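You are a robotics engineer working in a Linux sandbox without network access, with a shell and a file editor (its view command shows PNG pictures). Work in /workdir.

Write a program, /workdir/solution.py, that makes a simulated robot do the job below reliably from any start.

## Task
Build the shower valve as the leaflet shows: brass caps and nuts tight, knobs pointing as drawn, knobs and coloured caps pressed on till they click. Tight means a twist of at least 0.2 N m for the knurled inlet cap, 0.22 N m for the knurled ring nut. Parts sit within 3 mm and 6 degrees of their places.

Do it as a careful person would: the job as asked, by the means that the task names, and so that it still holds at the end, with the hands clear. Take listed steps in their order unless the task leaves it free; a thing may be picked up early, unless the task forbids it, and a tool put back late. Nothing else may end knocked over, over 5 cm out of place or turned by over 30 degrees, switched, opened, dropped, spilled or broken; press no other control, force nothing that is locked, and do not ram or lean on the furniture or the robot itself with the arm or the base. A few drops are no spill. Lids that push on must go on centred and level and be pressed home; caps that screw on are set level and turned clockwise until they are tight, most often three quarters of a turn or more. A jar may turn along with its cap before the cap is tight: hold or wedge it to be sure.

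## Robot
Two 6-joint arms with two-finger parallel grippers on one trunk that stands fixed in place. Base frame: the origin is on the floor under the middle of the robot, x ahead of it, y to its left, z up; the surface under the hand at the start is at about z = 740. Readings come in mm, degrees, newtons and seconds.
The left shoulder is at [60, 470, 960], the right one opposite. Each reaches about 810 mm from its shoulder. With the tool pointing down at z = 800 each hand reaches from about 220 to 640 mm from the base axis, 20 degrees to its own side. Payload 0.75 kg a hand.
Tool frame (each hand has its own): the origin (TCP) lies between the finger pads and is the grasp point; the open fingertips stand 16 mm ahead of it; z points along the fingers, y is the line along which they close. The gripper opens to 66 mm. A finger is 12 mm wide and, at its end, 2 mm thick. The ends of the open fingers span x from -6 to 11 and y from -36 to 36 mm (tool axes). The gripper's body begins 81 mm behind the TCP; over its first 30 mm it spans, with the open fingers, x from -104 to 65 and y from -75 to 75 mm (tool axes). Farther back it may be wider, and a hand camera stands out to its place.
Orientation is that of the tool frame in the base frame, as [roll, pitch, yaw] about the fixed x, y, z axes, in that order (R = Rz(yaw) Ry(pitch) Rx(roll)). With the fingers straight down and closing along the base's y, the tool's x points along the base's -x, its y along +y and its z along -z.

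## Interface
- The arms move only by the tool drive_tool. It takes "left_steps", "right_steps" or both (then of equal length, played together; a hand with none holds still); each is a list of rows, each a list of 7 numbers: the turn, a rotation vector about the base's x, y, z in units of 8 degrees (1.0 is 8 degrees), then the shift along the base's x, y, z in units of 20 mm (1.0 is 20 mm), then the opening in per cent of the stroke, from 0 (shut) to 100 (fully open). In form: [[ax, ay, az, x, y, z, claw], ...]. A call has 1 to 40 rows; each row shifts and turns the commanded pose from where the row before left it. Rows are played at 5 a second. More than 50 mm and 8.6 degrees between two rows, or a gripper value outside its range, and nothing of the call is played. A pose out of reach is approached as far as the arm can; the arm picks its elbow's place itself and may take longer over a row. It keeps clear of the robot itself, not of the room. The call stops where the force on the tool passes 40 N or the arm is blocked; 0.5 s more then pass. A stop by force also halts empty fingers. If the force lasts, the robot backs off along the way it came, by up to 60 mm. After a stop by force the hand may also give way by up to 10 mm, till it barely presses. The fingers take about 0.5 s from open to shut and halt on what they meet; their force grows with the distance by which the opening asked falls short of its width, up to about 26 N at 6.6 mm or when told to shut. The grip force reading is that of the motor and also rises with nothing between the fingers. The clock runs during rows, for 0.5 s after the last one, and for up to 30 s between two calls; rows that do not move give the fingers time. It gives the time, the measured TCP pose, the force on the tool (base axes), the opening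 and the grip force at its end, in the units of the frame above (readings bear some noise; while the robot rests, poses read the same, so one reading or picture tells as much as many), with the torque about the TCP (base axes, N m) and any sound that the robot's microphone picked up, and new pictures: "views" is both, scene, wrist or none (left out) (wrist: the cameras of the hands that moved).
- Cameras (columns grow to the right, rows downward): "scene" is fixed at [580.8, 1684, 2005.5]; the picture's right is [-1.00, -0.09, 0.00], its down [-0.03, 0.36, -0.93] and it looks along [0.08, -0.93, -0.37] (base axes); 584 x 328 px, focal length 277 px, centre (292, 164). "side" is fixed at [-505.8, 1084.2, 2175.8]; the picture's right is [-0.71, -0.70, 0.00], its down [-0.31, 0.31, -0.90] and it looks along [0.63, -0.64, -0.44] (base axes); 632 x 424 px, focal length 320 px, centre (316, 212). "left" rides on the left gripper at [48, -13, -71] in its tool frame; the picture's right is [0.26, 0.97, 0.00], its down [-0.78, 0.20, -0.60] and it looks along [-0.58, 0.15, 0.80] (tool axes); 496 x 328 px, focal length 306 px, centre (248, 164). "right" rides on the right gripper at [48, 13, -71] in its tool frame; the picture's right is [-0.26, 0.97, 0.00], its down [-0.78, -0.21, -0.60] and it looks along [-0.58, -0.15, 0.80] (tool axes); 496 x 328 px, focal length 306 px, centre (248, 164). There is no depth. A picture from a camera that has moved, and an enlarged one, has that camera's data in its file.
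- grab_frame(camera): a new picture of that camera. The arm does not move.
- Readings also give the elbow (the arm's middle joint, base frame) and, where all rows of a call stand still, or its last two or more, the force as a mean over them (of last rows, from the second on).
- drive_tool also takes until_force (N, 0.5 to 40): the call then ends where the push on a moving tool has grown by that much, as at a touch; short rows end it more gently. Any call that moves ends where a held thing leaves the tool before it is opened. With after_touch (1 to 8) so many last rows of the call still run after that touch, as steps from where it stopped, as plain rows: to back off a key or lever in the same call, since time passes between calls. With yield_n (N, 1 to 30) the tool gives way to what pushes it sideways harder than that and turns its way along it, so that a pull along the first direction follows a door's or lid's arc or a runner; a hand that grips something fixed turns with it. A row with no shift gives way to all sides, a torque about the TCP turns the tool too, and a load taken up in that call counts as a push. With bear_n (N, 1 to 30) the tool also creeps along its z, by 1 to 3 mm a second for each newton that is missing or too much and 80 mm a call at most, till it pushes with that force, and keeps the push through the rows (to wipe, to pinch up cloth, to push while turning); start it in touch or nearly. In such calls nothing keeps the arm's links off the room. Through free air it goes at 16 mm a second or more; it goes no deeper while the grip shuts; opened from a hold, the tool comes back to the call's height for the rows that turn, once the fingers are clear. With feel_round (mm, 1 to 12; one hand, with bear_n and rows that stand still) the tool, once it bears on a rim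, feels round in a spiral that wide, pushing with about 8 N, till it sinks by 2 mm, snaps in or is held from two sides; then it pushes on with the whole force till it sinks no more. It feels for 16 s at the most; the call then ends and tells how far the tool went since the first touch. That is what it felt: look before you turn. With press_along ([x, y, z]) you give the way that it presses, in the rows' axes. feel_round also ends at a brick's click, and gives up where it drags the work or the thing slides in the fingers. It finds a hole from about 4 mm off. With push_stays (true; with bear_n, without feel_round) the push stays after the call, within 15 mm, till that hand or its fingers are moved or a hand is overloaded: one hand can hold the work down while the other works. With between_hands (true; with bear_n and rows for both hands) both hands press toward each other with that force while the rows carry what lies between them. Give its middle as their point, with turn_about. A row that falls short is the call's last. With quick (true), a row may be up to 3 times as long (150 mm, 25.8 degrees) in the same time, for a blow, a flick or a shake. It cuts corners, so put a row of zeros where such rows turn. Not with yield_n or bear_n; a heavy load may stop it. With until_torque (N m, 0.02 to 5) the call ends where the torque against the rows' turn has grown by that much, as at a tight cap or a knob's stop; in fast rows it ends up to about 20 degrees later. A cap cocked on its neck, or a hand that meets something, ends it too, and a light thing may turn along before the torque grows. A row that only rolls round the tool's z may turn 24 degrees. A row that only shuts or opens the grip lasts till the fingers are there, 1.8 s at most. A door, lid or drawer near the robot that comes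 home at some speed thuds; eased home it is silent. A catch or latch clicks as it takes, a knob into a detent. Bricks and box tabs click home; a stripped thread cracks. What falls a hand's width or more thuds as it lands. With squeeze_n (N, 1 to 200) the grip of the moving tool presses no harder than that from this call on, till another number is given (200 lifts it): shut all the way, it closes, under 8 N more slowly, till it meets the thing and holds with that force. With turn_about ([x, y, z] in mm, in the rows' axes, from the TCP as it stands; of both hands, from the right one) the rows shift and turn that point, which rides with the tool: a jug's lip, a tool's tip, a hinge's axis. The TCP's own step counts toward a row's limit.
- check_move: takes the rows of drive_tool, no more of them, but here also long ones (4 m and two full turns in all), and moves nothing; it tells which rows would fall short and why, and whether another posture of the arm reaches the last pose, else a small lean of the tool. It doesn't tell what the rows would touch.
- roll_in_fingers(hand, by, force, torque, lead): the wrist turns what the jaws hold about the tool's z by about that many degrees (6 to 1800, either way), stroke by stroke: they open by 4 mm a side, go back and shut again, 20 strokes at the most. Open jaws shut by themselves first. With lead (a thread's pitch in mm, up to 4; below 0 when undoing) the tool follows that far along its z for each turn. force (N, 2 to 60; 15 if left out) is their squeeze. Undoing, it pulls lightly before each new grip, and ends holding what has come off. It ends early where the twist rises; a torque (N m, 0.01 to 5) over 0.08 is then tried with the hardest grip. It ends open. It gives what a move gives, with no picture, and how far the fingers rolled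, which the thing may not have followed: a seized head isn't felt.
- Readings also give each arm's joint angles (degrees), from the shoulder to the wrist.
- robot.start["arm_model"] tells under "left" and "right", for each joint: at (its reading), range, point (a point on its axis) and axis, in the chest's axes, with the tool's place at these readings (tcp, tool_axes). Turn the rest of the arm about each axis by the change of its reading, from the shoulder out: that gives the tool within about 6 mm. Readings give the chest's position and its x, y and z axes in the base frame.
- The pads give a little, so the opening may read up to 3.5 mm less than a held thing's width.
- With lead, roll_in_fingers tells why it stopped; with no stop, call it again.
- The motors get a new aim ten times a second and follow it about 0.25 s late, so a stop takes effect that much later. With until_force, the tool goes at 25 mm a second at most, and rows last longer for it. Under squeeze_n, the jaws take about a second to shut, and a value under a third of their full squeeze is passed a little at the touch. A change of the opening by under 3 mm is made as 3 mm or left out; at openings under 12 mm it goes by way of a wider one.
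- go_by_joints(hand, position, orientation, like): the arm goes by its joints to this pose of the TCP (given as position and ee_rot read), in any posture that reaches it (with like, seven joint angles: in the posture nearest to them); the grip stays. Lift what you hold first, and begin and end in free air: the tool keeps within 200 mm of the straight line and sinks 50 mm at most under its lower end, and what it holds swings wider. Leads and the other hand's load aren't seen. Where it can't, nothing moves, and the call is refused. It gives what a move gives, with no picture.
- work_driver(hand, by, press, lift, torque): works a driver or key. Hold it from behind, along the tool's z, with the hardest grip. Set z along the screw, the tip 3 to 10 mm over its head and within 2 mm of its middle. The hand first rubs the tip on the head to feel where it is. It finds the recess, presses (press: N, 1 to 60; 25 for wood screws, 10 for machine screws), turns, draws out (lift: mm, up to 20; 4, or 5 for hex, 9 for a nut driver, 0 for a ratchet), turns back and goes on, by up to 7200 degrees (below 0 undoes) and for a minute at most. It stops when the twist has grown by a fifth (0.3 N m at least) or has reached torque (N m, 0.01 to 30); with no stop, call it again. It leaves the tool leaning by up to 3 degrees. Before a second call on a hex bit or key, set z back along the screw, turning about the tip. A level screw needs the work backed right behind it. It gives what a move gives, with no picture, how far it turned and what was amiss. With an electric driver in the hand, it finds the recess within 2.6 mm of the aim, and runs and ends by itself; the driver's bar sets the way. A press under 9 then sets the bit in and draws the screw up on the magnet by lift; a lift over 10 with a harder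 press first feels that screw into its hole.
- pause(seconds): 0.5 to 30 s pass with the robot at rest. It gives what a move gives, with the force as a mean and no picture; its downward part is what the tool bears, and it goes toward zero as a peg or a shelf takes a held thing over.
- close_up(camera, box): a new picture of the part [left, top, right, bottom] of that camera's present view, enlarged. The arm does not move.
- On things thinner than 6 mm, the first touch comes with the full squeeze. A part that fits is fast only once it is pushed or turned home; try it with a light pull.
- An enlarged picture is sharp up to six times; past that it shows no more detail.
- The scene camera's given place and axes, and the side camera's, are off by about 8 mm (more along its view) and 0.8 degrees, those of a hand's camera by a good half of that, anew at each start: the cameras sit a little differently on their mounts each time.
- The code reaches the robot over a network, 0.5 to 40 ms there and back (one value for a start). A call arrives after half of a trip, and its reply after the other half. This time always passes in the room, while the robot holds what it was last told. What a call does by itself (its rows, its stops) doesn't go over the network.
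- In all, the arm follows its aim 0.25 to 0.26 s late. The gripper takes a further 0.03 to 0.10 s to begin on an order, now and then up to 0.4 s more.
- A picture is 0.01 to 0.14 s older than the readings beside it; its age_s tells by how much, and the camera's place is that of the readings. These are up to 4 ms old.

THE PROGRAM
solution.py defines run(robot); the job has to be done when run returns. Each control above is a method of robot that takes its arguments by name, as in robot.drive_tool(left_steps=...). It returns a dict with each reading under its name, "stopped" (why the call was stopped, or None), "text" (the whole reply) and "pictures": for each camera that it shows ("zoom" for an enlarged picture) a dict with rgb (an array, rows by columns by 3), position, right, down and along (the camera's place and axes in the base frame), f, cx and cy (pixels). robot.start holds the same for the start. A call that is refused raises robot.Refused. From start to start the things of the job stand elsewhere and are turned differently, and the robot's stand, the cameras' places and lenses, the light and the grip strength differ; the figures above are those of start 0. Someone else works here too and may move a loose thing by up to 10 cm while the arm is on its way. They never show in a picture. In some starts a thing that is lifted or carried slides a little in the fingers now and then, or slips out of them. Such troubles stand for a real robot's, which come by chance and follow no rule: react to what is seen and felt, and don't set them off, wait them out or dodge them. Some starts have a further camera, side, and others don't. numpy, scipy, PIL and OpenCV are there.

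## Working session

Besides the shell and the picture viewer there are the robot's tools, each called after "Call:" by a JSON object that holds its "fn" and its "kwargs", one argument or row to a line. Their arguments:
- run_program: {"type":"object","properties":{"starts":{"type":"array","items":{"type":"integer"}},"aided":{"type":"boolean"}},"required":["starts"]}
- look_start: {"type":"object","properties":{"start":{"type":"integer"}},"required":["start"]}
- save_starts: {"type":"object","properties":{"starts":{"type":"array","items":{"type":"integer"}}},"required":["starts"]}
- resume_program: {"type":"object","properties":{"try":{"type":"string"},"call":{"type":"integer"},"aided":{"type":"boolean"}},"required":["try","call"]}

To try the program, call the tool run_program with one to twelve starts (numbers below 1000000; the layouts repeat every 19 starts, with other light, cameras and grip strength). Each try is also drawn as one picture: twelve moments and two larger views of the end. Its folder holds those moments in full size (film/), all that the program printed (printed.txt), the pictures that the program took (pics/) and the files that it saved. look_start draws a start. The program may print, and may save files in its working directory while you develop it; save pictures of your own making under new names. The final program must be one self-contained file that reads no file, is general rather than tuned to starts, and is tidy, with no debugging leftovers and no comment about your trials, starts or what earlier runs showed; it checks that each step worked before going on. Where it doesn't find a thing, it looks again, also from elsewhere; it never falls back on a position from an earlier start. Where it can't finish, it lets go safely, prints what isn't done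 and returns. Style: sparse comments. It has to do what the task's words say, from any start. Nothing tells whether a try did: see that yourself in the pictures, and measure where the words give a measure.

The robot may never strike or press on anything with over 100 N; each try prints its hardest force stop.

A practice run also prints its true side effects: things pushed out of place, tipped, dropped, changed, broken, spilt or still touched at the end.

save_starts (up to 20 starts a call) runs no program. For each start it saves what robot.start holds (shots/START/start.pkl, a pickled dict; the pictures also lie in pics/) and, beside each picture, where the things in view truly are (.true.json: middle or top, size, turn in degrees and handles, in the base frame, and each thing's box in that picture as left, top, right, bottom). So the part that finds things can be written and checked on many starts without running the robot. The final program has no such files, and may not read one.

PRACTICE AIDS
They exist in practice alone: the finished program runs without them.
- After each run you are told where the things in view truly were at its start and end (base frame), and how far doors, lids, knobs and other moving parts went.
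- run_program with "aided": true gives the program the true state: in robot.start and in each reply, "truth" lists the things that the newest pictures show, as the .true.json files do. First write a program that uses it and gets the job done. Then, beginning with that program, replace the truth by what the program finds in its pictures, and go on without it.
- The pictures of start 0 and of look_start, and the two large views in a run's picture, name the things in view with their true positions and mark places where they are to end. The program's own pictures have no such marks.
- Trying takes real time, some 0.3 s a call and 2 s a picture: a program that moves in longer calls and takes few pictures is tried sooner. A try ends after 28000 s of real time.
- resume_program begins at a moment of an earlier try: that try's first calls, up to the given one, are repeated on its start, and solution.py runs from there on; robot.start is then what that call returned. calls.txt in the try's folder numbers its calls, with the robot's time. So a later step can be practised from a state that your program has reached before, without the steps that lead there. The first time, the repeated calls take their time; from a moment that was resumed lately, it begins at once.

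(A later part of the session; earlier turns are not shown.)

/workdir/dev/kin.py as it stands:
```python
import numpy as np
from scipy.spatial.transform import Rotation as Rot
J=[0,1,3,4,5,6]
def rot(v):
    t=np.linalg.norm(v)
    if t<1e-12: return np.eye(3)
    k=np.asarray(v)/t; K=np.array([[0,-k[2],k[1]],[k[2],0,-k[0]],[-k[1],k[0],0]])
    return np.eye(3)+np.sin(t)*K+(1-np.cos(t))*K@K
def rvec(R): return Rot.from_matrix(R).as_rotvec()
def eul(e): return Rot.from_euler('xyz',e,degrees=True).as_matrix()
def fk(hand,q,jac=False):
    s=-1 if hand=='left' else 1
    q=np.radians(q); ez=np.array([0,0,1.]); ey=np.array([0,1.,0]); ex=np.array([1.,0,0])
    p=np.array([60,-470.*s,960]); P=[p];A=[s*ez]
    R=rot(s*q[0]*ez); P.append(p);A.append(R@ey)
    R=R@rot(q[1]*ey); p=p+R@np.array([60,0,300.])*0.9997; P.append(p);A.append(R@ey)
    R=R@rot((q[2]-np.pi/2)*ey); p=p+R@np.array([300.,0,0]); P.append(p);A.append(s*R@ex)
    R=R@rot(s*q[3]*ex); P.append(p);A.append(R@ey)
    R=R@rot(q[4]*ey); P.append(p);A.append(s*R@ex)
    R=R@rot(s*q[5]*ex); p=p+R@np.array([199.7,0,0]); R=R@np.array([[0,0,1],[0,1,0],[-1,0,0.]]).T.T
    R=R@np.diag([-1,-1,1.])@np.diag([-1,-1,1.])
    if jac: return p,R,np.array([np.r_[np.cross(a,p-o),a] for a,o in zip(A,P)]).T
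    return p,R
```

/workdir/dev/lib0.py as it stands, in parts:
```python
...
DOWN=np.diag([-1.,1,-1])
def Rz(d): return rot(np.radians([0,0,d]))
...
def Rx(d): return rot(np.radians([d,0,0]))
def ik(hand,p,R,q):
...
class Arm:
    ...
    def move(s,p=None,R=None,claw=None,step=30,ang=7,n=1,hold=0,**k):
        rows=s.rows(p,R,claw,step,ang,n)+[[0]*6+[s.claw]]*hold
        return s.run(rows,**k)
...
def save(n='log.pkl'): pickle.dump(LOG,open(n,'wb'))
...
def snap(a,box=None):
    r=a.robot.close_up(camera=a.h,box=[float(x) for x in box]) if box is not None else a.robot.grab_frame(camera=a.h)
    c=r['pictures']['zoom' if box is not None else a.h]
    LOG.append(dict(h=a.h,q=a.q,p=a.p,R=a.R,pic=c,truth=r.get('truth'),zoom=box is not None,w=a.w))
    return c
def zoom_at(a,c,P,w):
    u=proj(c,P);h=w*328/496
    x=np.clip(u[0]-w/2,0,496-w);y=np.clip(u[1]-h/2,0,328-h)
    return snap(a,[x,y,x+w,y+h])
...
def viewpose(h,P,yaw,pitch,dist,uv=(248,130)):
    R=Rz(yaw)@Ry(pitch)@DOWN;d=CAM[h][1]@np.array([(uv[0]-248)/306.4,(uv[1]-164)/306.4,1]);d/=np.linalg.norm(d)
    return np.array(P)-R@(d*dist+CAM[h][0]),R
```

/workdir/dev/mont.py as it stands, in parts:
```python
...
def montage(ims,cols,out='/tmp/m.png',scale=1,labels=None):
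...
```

View /tmp/m1.png

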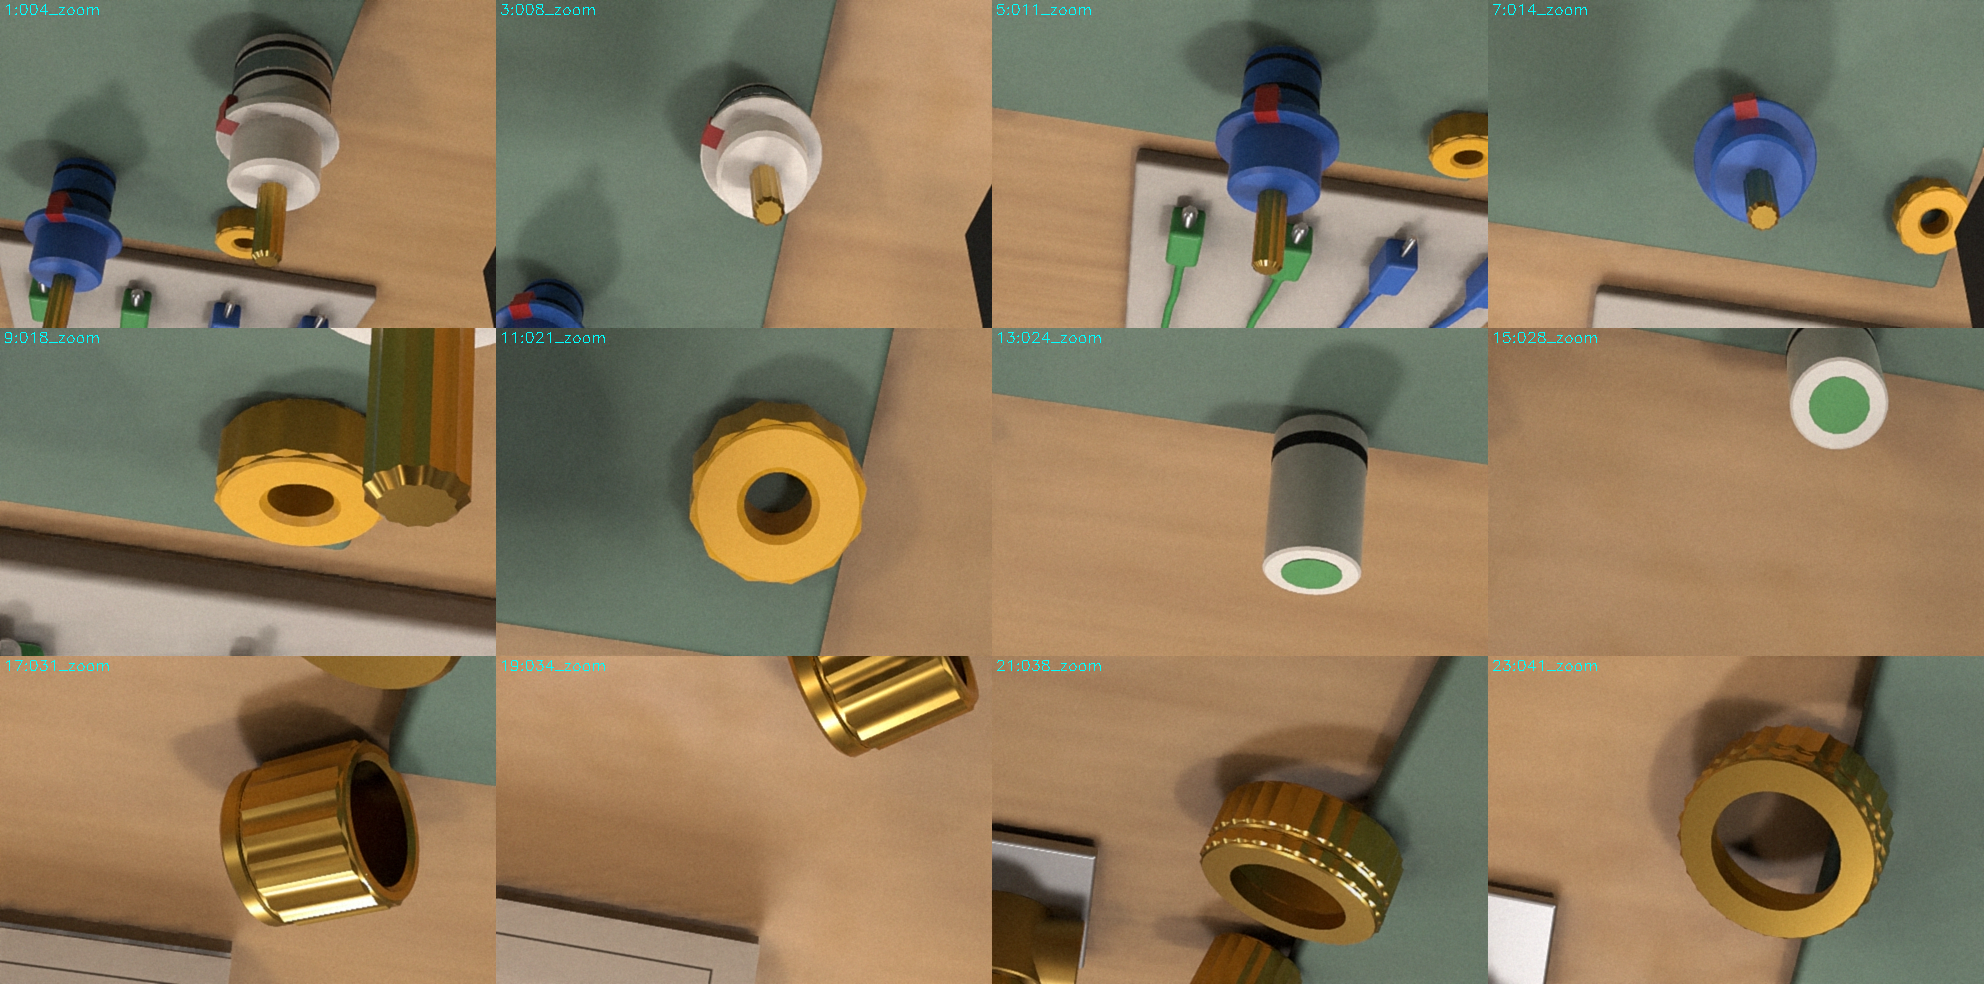

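View /tmp/m.png

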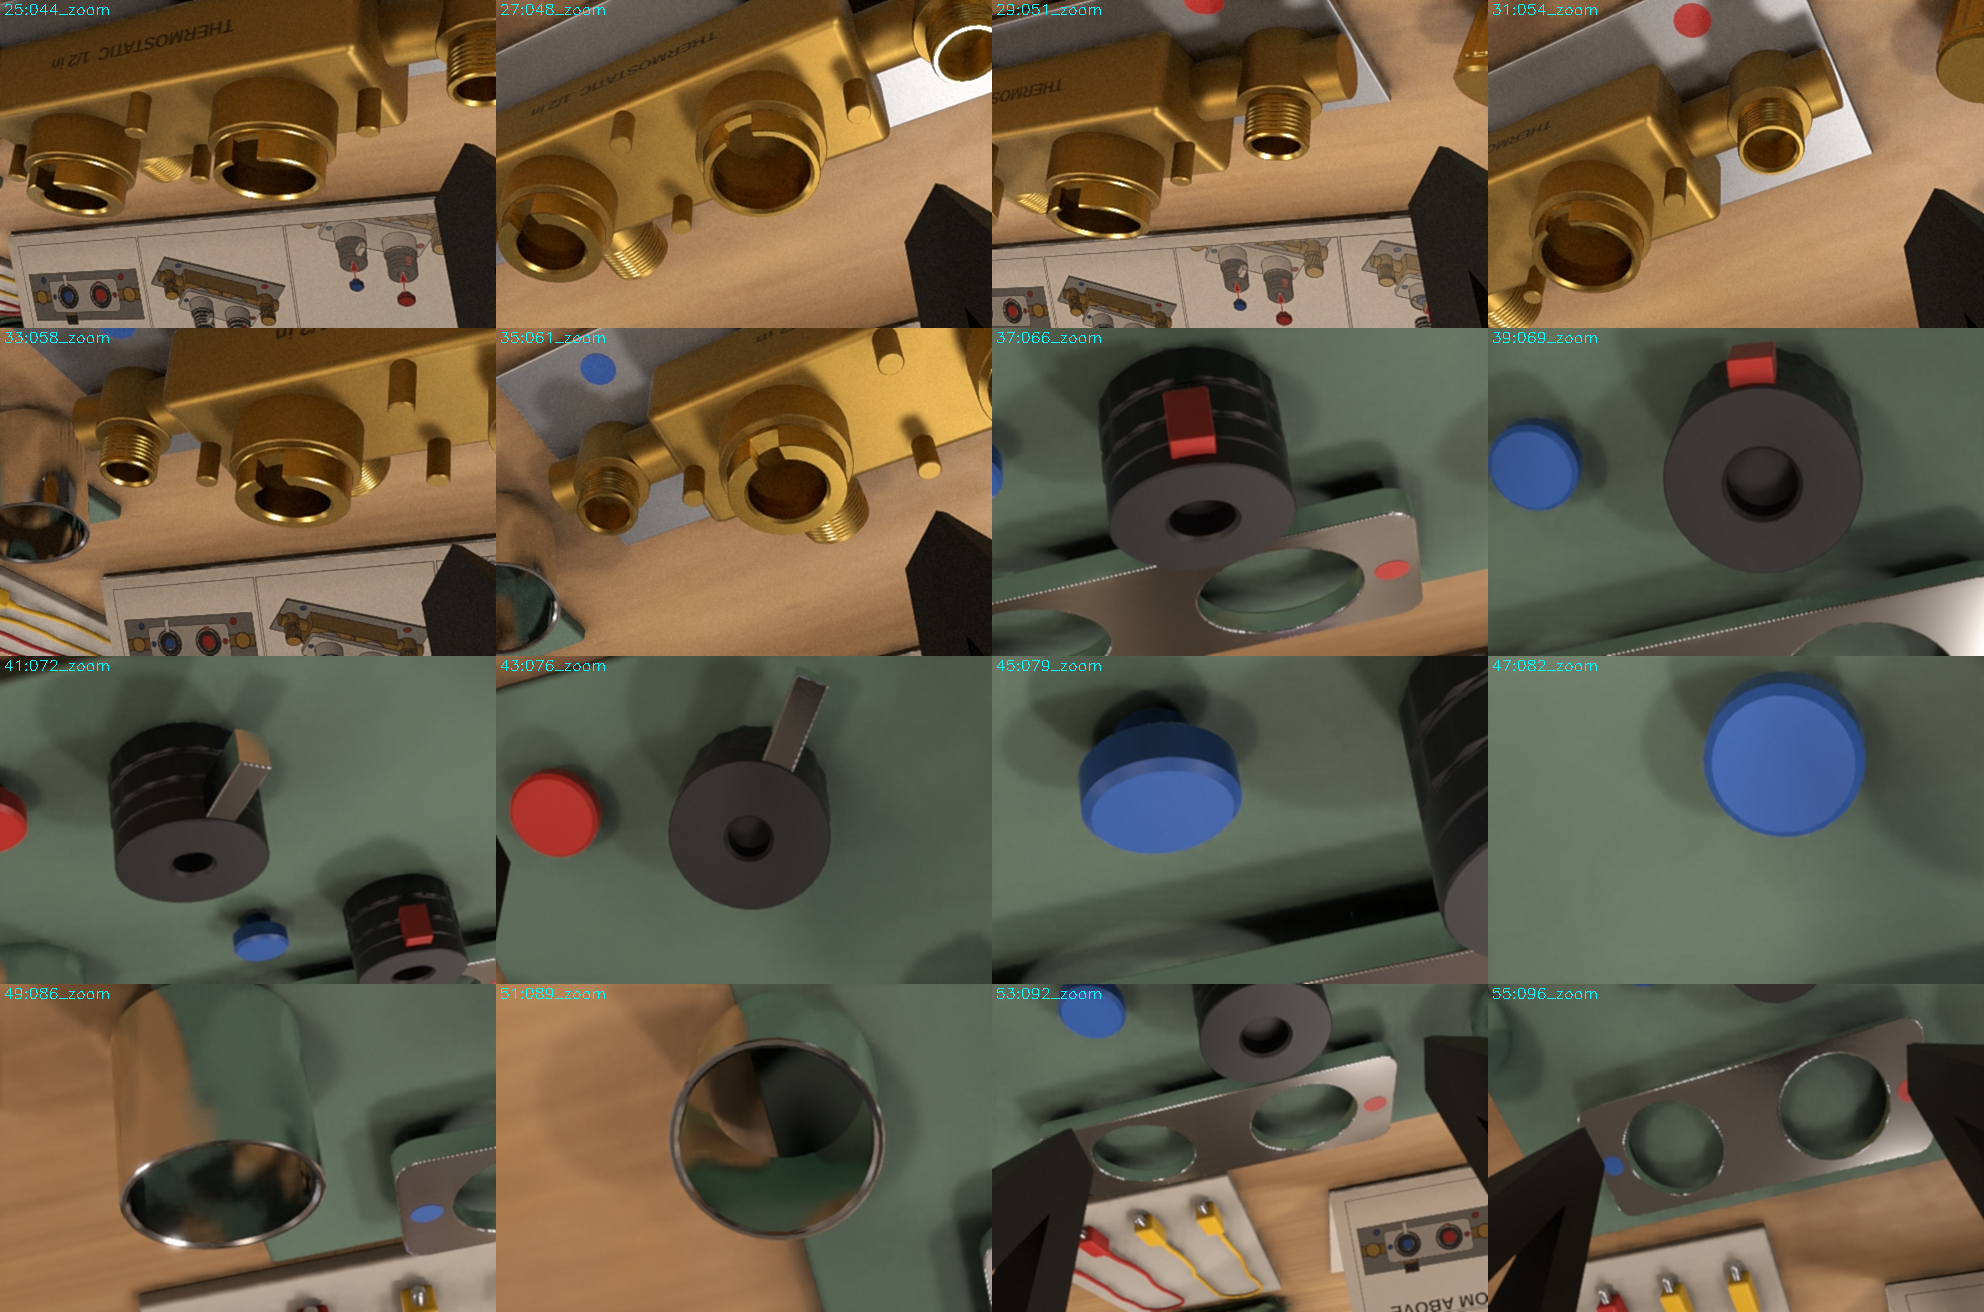

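```bash
cd /workdir && python3 dev/mont.py 007 "[56,57]" 2 1.5
```

```text
58
```

View /tmp/m.png

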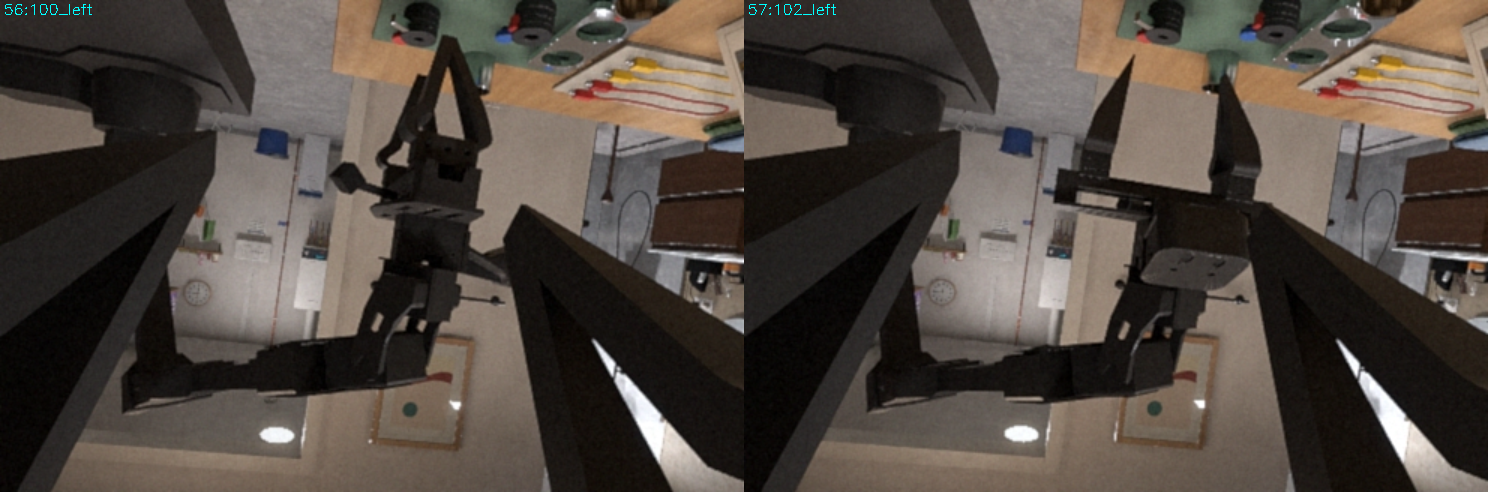

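```bash
cd /workdir/dev
cat > fit.py <<'EOF'
import numpy as np,cv2
from kin import *
class View:
    def __init__(s,c):
        s.rgb=c['rgb'];s.f=c['f'];s.c=np.array([c['cx'],c['cy']],float);s.p=np.array(c['position'],float)
        R=np.array([c['right'],c['down'],c['along']],float).T;u,_,vt=np.linalg.svd(R);s.R=u@vt
        lab=cv2.cvtColor(s.rgb.astype(np.float32)/255,cv2.COLOR_RGB2Lab);s.lab=cv2.GaussianBlur(lab,(0,0),0.8)
        s.mask=None
    def px(s,X): return s.c+s.f*X[...,:2]/X[...,2:]
def sample(img,u):
    u=(u-0.5).astype(np.float32)
    return cv2.remap(img,u[...,0],u[...,1],cv2.INTER_LINEAR,borderMode=cv2.BORDER_REPLICATE)
def circle(x,y,z,r,n=None,a0=0,a1=360):
    n=n or 48;a=np.radians(a0+(a1-a0)*(np.arange(n)+.5)/n)
    return np.c_[x+r*np.cos(a),y+r*np.sin(a),np.full(n,z),-np.sin(a),np.cos(a),0*a]
def seg(a,b,n):
    a=np.array(a,float);b=np.array(b,float);t=(np.arange(n)+.5)/n
    return np.c_[a+t[:,None]*(b-a),np.tile((b-a)/np.linalg.norm(b-a),(n,1))]
def sil(x,y,z0,z1,r,eye,n=8):
    d=eye[:2]-(x,y);D=np.linalg.norm(d);a=np.arctan2(d[1],d[0]);b=np.arccos(min(1,r/D))
    return np.vstack([seg((x+r*np.cos(k),y+r*np.sin(k),z0),(x+r*np.cos(k),y+r*np.sin(k),z1),n) for k in (a-b,a+b)])
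def hidden(P,eye,tubes,boxes,e=0.25):
    D=eye-P;D=np.where(np.abs(D)<1e-6,1e-6,D);h=np.zeros(len(P),bool)
    for x,y,z0,z1,ri,ro in tubes:
        ta,tb=np.sort([(z0+e-P[:,2])/D[:,2],(z1-e-P[:,2])/D[:,2]],0);ta=np.maximum(ta,0);tb=np.minimum(tb,1)
        o=P[:,:2]-(x,y);d=D[:,:2];r=lambda t:np.linalg.norm(o+d*t[:,None],axis=1)
        tm=np.clip(-(o*d).sum(1)/(d*d).sum(1),ta,np.maximum(ta,tb))
        h|=(tb>ta)&(r(tm)<ro-e)&(np.maximum(r(ta),r(tb))>(ri+e if ri else -1))
    for lo,hi in boxes:
        t=np.sort([(np.array(lo)+e-P)/D,(np.array(hi)-e-P)/D],0)
        h|=np.minimum(t[1].min(1),1)>np.maximum(t[0].max(1),0)
    return h
def search(v,X,T,rad,sig=None):
    u=v.px(X);t=v.px(X+0.01*T)-u;t/=np.linalg.norm(t,axis=1,keepdims=True)+1e-12;n=t[:,::-1]*[1,-1]
    s=np.arange(-rad-1,rad+1.01,0.5)
    pr=sum(sample(v.lab,u[:,None]+n[:,None]*s[:,None]+k*t[:,None]) for k in(-2,-1,0,1,2))/5
    g=np.linalg.norm(pr[:,4:]-pr[:,:-4],axis=2);s=s[2:-2]
    pk=(g[:,1:-1]>=g[:,2:])&(g[:,1:-1]>=g[:,:-2])
    sc=np.minimum(g[:,1:-1],20)*pk*np.exp(-0.5*(s[1:-1]/(sig or rad*0.6))**2)
    k=sc.argmax(1)+1;i=np.arange(len(k));a,b,c=g[i,k-1],g[i,k],g[i,k+1]
    off=s[k]+0.25*(a-c)/np.minimum(a-2*b+c,-1e-6)*(sc.max(1)>0)
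    w=np.clip((b-2)/6,0,1)*(sc.max(1)>0)
    ins=(u>3).all(1)&(u<(493,325)).all(1)
    if v.mask is not None: ins&=sample(v.mask,u[:,None])[:,0]==0
    return u+n*off[:,None],n,w*ins
def draw(v,X,k=2,col=(0,255,255),img=None,w=None):
    img=cv2.resize(v.rgb,None,fx=k,fy=k,interpolation=cv2.INTER_CUBIC) if img is None else img
    for i,p in enumerate(v.px(X)*k-0.5):
        if abs(p).max()<3000: cv2.circle(img,tuple(np.round(p*8).astype(int)),8,col if w is None or w[i]>0.3 else (255,0,255),-1,cv2.LINE_AA,3)
    return img
EOF
cat > geo_body.py <<'EOF'
from fit import *
import pickle
from mont import montage
from scipy.optimize import least_squares
np.set_printoptions(precision=2,suppress=True,linewidth=200)
L=[l for l in pickle.load(open('../runs/007_start0/log.pkl','rb')) if 'pic' in l]
G=dict(py=45,pz=3,dx=90,dy=-32,dr=5.5,sx=38,sz=60,sro=17,srb=19.5,szb=51,rT=13.5,rF=11.5,ix=104,iz=50,iro=10,iri=7.6,izb=38,irb=14,bx=76,by=24,bz=38,pnx=68,pny=17,pnz=52,pnr=3)
def model(g,eye):
    E=[];T=[];Bx=[((-125,-g['py'],0),(125,g['py'],g['pz'])),((-g['bx'],-g['by'],0),(g['bx'],g['by'],g['bz'])),((-125,-11,0),(125,11,30)),((25,0,5),(50,54,33))]
    c=[(-125,-g['py']),(125,-g['py']),(125,g['py']),(-125,g['py'])]
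    for i in range(4): E.append(seg((*c[i],g['pz']),(*c[(i+1)%4],g['pz']),[60,24][i%2]))
    for s in(-1,1):
        E.append(circle(s*g['dx'],g['dy'],g['pz'],g['dr'],24))
        ri=g['rT'] if s<0 else g['rF'];x=s*g['sx']
        E+=[circle(x,0,g['sz'],g['sro']-1,40,-70,250),circle(x,0,g['sz'],ri+1,40,-70,250),sil(x,0,g['szb'],g['sz']-1,g['sro'],eye),sil(x,0,g['bz'],g['szb']-1,g['srb'],eye),circle(x,0,g['bz'],g['srb']),circle(x,0,g['szb']-1,g['srb'])]
        T+=[(x,0,30,g['sz'],ri+1,g['sro']-1),(x,0,30,g['sz']-1,ri,g['sro']),(x,0,30,g['szb']-1,ri,g['srb'])]
        x=s*g['ix'];E+=[circle(x,0,g['iz'],g['iri']+0.7,32),circle(x,0,g['iz']-0.7,g['iro'],32),sil(x,0,g['izb'],g['iz'],g['iro'],eye),circle(x,0,g['izb']-1,g['irb'])];T+=[(x,0,3,g['iz']-.7,g['iri'],g['iro']),(x,0,3,g['izb']-1,g['iri'],g['irb'])]
        for x,y in((s*g['pnx'],0),(0,s*g['pny'])):
            E+=[circle(x,y,g['pnz'],g['pnr'],12),sil(x,y,g['bz'],g['pnz'],g['pnr'],eye,5),circle(x,y,g['bz'],g['pnr'],12)];T.append((x,y,30,g['pnz'],0,g['pnr']))
    return np.vstack(E),T,Bx
if __name__=='__main__':
    Rb=rot([0,0,np.radians(-92)]);pb=np.array([539,18,740])-Rb@[0,4.5,0]
    ims=[]
    for i in (26,27,34,35):
        v=View(L[i]['pic']);R=v.R.T@Rb;t=v.R.T@(pb-v.p);eye=-R.T@t
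        E,T,B=model(G,eye);E=E[~hidden(E[:,:3],eye,T,B)]
        ims.append(draw(v,E[:,:3]@R.T+t))
    montage(ims,2)
EOF
python3 geo_body.py
```

```text
(no output)
```

View /tmp/m.png

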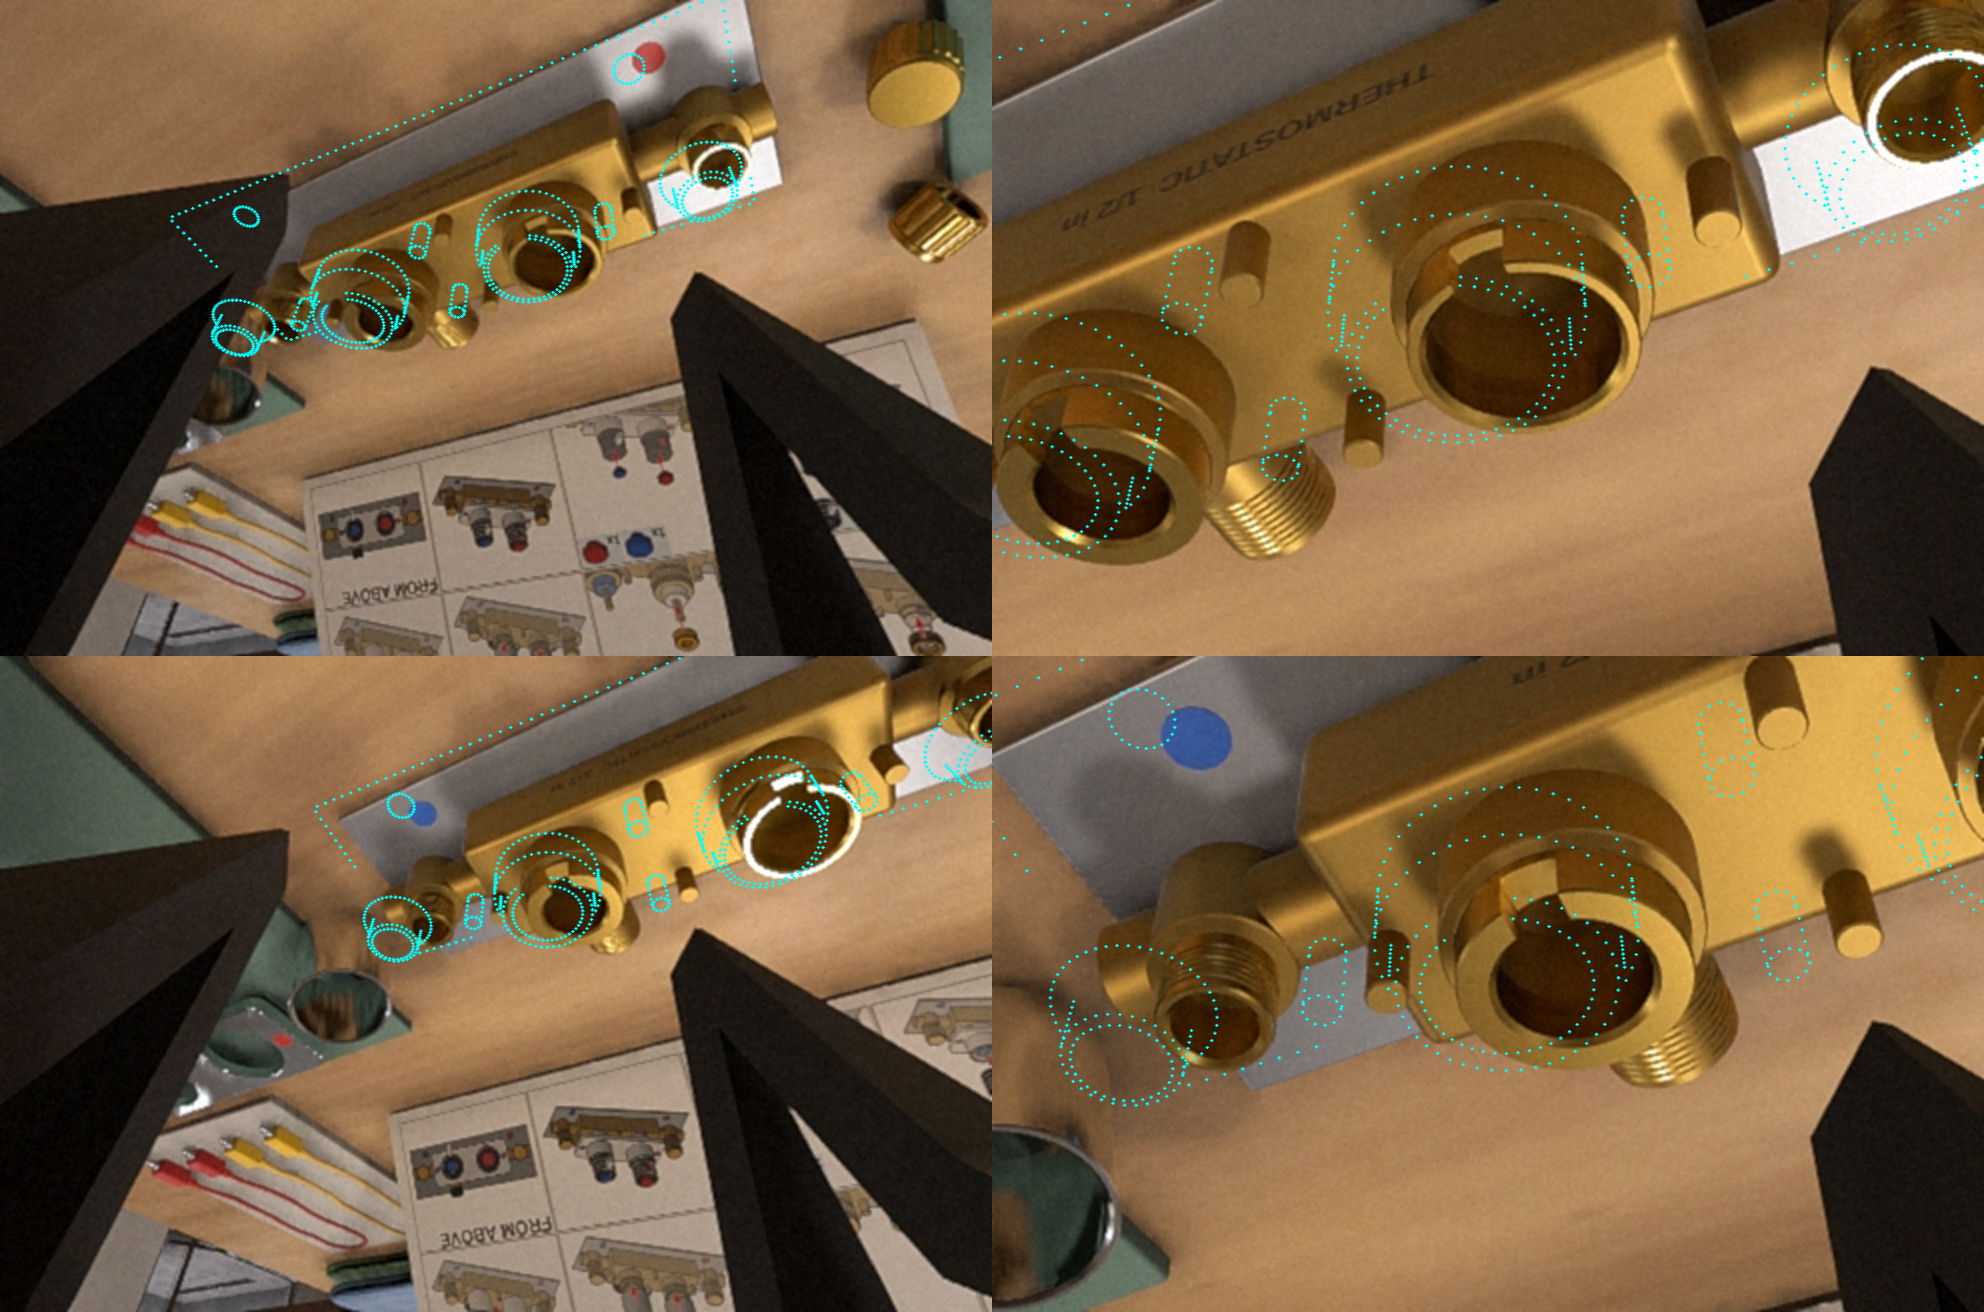

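```bash
cd /workdir && cat > solution.py <<'EOF'
import sys,os; sys.path.insert(0,'/workdir/dev')
from lib0 import *
def run(robot):
    a=Arm(robot,'left');b=Arm(robot,'right')
    b.move([250,-380,950],DOWN)
    P=np.array([365,123,775.])
    def shot(arm,z=True):
        c=snap(arm)
        if z:
            zoom_at(arm,c,P+[37,-15,10],150);zoom_at(arm,c,P+[-37,15,10],150)
    def look(arm,yaw,pitch,dist,uv=(248,60),roll=0):
        p,R=viewpose(arm.h,P,yaw,pitch,dist,uv)
        if roll: R2=Rx(roll)@R;p=P+Rx(roll)@(p-P);R=R2
        q=ik(arm.h,p,R,arm.q)
        if np.linalg.norm(fk(arm.h,q)[0]-p)>1 or q[2]<25 or abs(q[5])>170 or q[1]>68: print('skip',yaw,pitch,dist);return
        arm.move(p,R,hold=1);shot(arm)
    for yaw,pitch,dist in [(-130,0,240),(-130,-25,240),(-100,0,240),(-100,15,220),(-100,-20,260),(-70,0,260),(-70,0,190),(-40,0,240),(-40,-25,240),(0,0,240),(0,15,240),(30,0,240),(50,-15,240),(70,0,240),(70,0,190),(100,0,220),(120,0,240),(120,15,240)]:
        look(a,yaw,pitch,dist)
    look(a,60,0,240,roll=15);look(a,60,0,240,roll=-15);look(a,-90,0,240,roll=15);look(a,-90,0,240,roll=-15)
    p,R=viewpose('left',P,-100,0,220,(248,60))
    for d,r in [((30,0,0),0),((-30,0,0),0),((0,30,0),0),((0,-30,0),0),((0,0,30),0),((0,0,-25),0),((0,0,0),15),((0,0,0),-15)]:
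        a.move(p+d,Rz(r)@R);a.move(p,R,hold=1);shot(a)
    for w in (75,50,25,0):
        a.move(claw=w,hold=3);snap(a);snap(a,[120,40,380,212])
    a.move(claw=100,hold=3);snap(a);snap(a,[120,40,380,212])
    a.move([300,400,950],DOWN)
    for yaw,pitch,dist in [(0,0,260),(30,0,260),(60,0,260),(90,0,260),(60,-20,260),(90,-20,260),(110,-10,260),(40,-20,300),(60,0,220)]:
        look(b,yaw,pitch,dist,(248,130))
    for w in (75,50,25,0,100):
        b.move(claw=w,hold=3);snap(b);snap(b,[120,40,380,212])
    save()
EOF
```

```text
(no output)
```

Call:
{"fn": "run_program", "kwargs": {
  "starts": [13]
}}

```text
start 13: the program ran to its end; ended at 94 s after 176 calls; force stops 0; side effects: none; picture: runs/008_start13/film.png
truly, at the start (base frame, mm): shower valve body middle [365.0, 123.0, 770.0], turned 158.0 degrees; check valve insert middle [368.0, 498.0, 760.0], turned -171.0 degrees; chrome sleeve middle [381.0, -129.0, 770.0], turned 97.0 degrees; chrome sleeve middle [259.0, -372.0, 769.0], turned -32.0 degrees; thermostat cartridge middle [464.0, 555.0, 758.0], turned 55.0 degrees; flow cartridge middle [429.0, 299.0, 780.0], turned 27.0 degrees; stop ring middle [409.0, 421.0, 753.0], turned 154.0 degrees; cover plate middle [464.0, -240.0, 760.0], turned -87.0 degrees; knurled inlet cap middle [514.0, 318.0, 760.0], turned 129.0 degrees; knurled inlet cap middle [288.0, 283.0, 760.0], turned 137.0 degrees; knurled ring nut middle [442.0, 510.0, 753.0], turned 91.0 degrees; knurled ring nut middle [295.0, 403.0, 756.0], turned -102.0 degrees; temperature knob middle [300.0, -126.0, 764.0], turned -139.0 degrees; lever knob middle [286.0, -251.0, 764.0], turned -87.0 degrees; index cap middle [325.0, -337.0, 755.0], turned 114.0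 degrees; valve parts board middle [380.0, 375.0, 744.0], turned -90.0 degrees
truly, at the end (base frame, mm): shower valve body middle [365.0, 123.0, 770.0], turned 158.0 degrees; chrome sleeve middle [381.0, -129.0, 770.0], turned 97.0 degrees; chrome sleeve middle [259.0, -372.0, 769.0], turned -32.0 degrees; thermostat cartridge middle [464.0, 555.0, 758.0], turned 55.0 degrees; flow cartridge middle [429.0, 299.0, 780.0], turned 27.0 degrees; stop ring middle [409.0, 421.0, 753.0], turned 154.0 degrees; cover plate middle [464.0, -240.0, 760.0], turned -87.0 degrees; knurled inlet cap middle [514.0, 318.0, 760.0], turned 129.0 degrees; knurled inlet cap middle [288.0, 283.0, 760.0], turned 137.0 degrees; knurled ring nut middle [442.0, 510.0, 753.0], turned 91.0 degrees; knurled ring nut middle [295.0, 403.0, 756.0], turned -102.0 degrees; temperature knob middle [300.0, -126.0, 764.0], turned -139.0 degrees; lever knob middle [286.0, -251.0, 764.0], turned -87.0 degrees; index cap middle [325.0, -337.0, 755.0], turned 114.0 degrees; valve parts board middle [380.0, 375.0, 744.0], turned -90.0 degrees; green plug middle [574.0, 407.0, 754.0], turned -90.0 degrees
skip 0 0 260
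skip 30 0 260
skip 60 0 260
skip 90 0 260
skip 60 0 220
```

```bash
cd /workdir/dev && cat > /tmp/a.py <<'EOF'
import sys;sys.path.insert(0,'/workdir/dev')
from geo_body import *
O=[(26,(0,0),dict(rd=(648,57),cRp=(780,183),iR=(723,165),sT=(553,257),sF=(378,321),pmx=(631,214),pmy=(443,236))),
(27,(992,0),dict(pmx=(1720,225),pmy=(1242,291),ppy=(1363,453),sT=(1524,346),sF=(1101,487),iR=(1932,108),bmx=(1708,170),bmy=(1248,237),bpy=(1366,405))),
(34,(0,656),dict(bd=(423,813),cBm=(340,821),sF=(572,908),sT=(802,832),pmx=(897,774),pmy=(659,805),ppy=(689,895),iB=(431,927))),
(35,(992,656),dict(bd=(1196,738),iB=(1216,1024),sF=(1576,977),ppx=(1386,997),pmy=(1783,728),ppy=(1860,938),cBp=(1254,1090)))]
K=['dx','dy','sx','ix','iz','pnx','pny','pnz','bz','py']
def pts(g): return dict(rd=(-g['dx'],g['dy'],3),bd=(g['dx'],g['dy'],3),cRp=(-125,g['py'],3),cBm=(125,-g['py'],3),cBp=(125,g['py'],3),iR=(-g['ix'],0,g['iz']),iB=(g['ix'],0,g['iz']),sT=(-g['sx'],0,60),sF=(g['sx'],0,60),pmx=(-g['pnx'],0,g['pnz']),ppx=(g['pnx'],0,g['pnz']),pmy=(0,-g['pny'],g['pnz']),ppy=(0,g['pny'],g['pnz']),bmx=(-g['pnx'],0,g['bz']),bmy=(0,-g['pny'],g['bz']),bpy=(0,g['pny'],g['bz']))
Rb=rot([0,0,np.radians(-92)]);pb=np.array([539,18,740])-Rb@[0,4.5,0]
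Vs={i:View(L[i]['pic']) for i,_,_ in O}
def res(x):
    g=dict(G,**dict(zip(K,x[12:])));P=pts(g);r=[]
    for i,o,d in O:
        v=Vs[i];y=x[:6] if i<30 else x[6:12]
        for k,u in d.items():
            X=v.R.T@(rot(y[3:])@Rb@P[k]+pb+y[:3]-v.p);r+=list(v.px(X)-(np.array(u)-o)/2)
    return np.array(r)
s=least_squares(res,np.r_[np.zeros(12),[G[k] for k in K]]);print(s.fun.std(),s.x[:12],{k:round(v,1) for k,v in zip(K,s.x[12:])})
EOF
python3 /tmp/a.py; python3 mont.py 008 "list(range(0,60,6))+[88,89,90,91,92,93]" 4
```

```text
1.0183386258911773 [ 6.14  8.91 -5.28  0.01  0.01  0.07  2.15  8.95 -4.21 -0.    0.01  0.06] {'dx': np.float64(91.7), 'dy': np.float64(-31.5), 'sx': np.float64(38.5), 'ix': np.float64(102.4), 'iz': np.float64(39.6), 'pnx': np.float64(69.8), 'pny': np.float64(19.9), 'pnz': np.float64(49.0), 'bz': np.float64(35.9), 'py': np.float64(44.8)}
122
```

View /tmp/m.png

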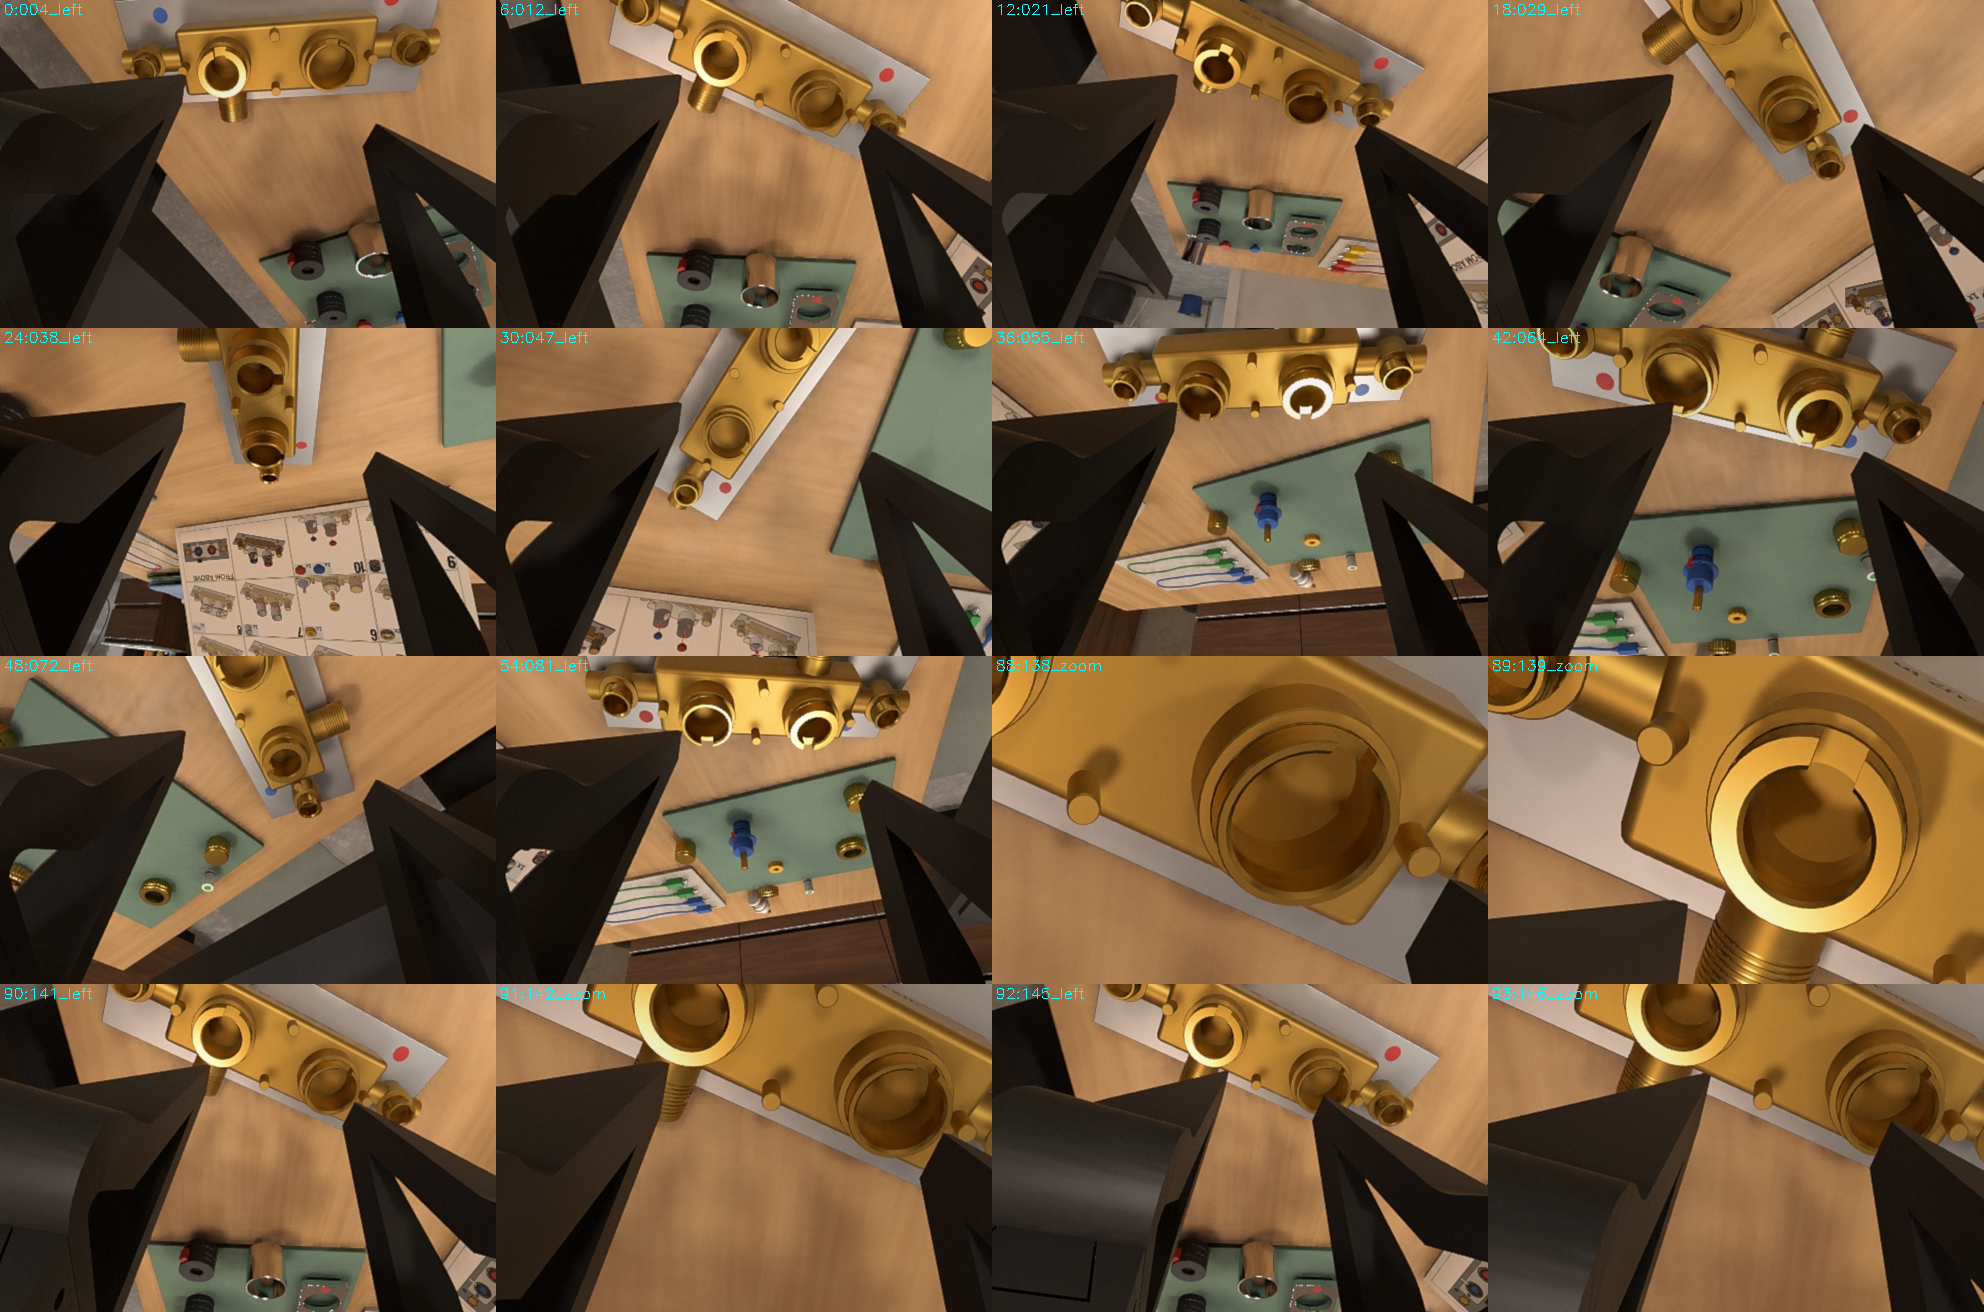

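```bash
cd /workdir/dev && python3 mont.py 008 "[98,90,92,94,96,120,112,114,116,118]" 5 0.8; cp /tmp/m.png /tmp/m1.png; python3 - <<'EOF'
import pickle,numpy as np,cv2
from mont import montage
out=[]
for h in('left','right'):
    im=np.full((328,496,3),255,np.uint8)
    for s in range(19):
        st=pickle.load(open(f'../shots/{s}/start.pkl','rb'));g=st['pictures'][h]['rgb'].max(2)
        m=cv2.morphologyEx((g<62).astype(np.uint8),cv2.MORPH_OPEN,np.ones((5,5)))
        cs,_=cv2.findContours(m,cv2.RETR_EXTERNAL,cv2.CHAIN_APPROX_NONE)
        cv2.drawContours(im,[c for c in cs if cv2.contourArea(c)>5000],-1,tuple(int(x) for x in np.random.randint(0,200,3)),1)
    out.append(im)
montage(out,2,scale=1.5)
EOF
```

```text
122
```

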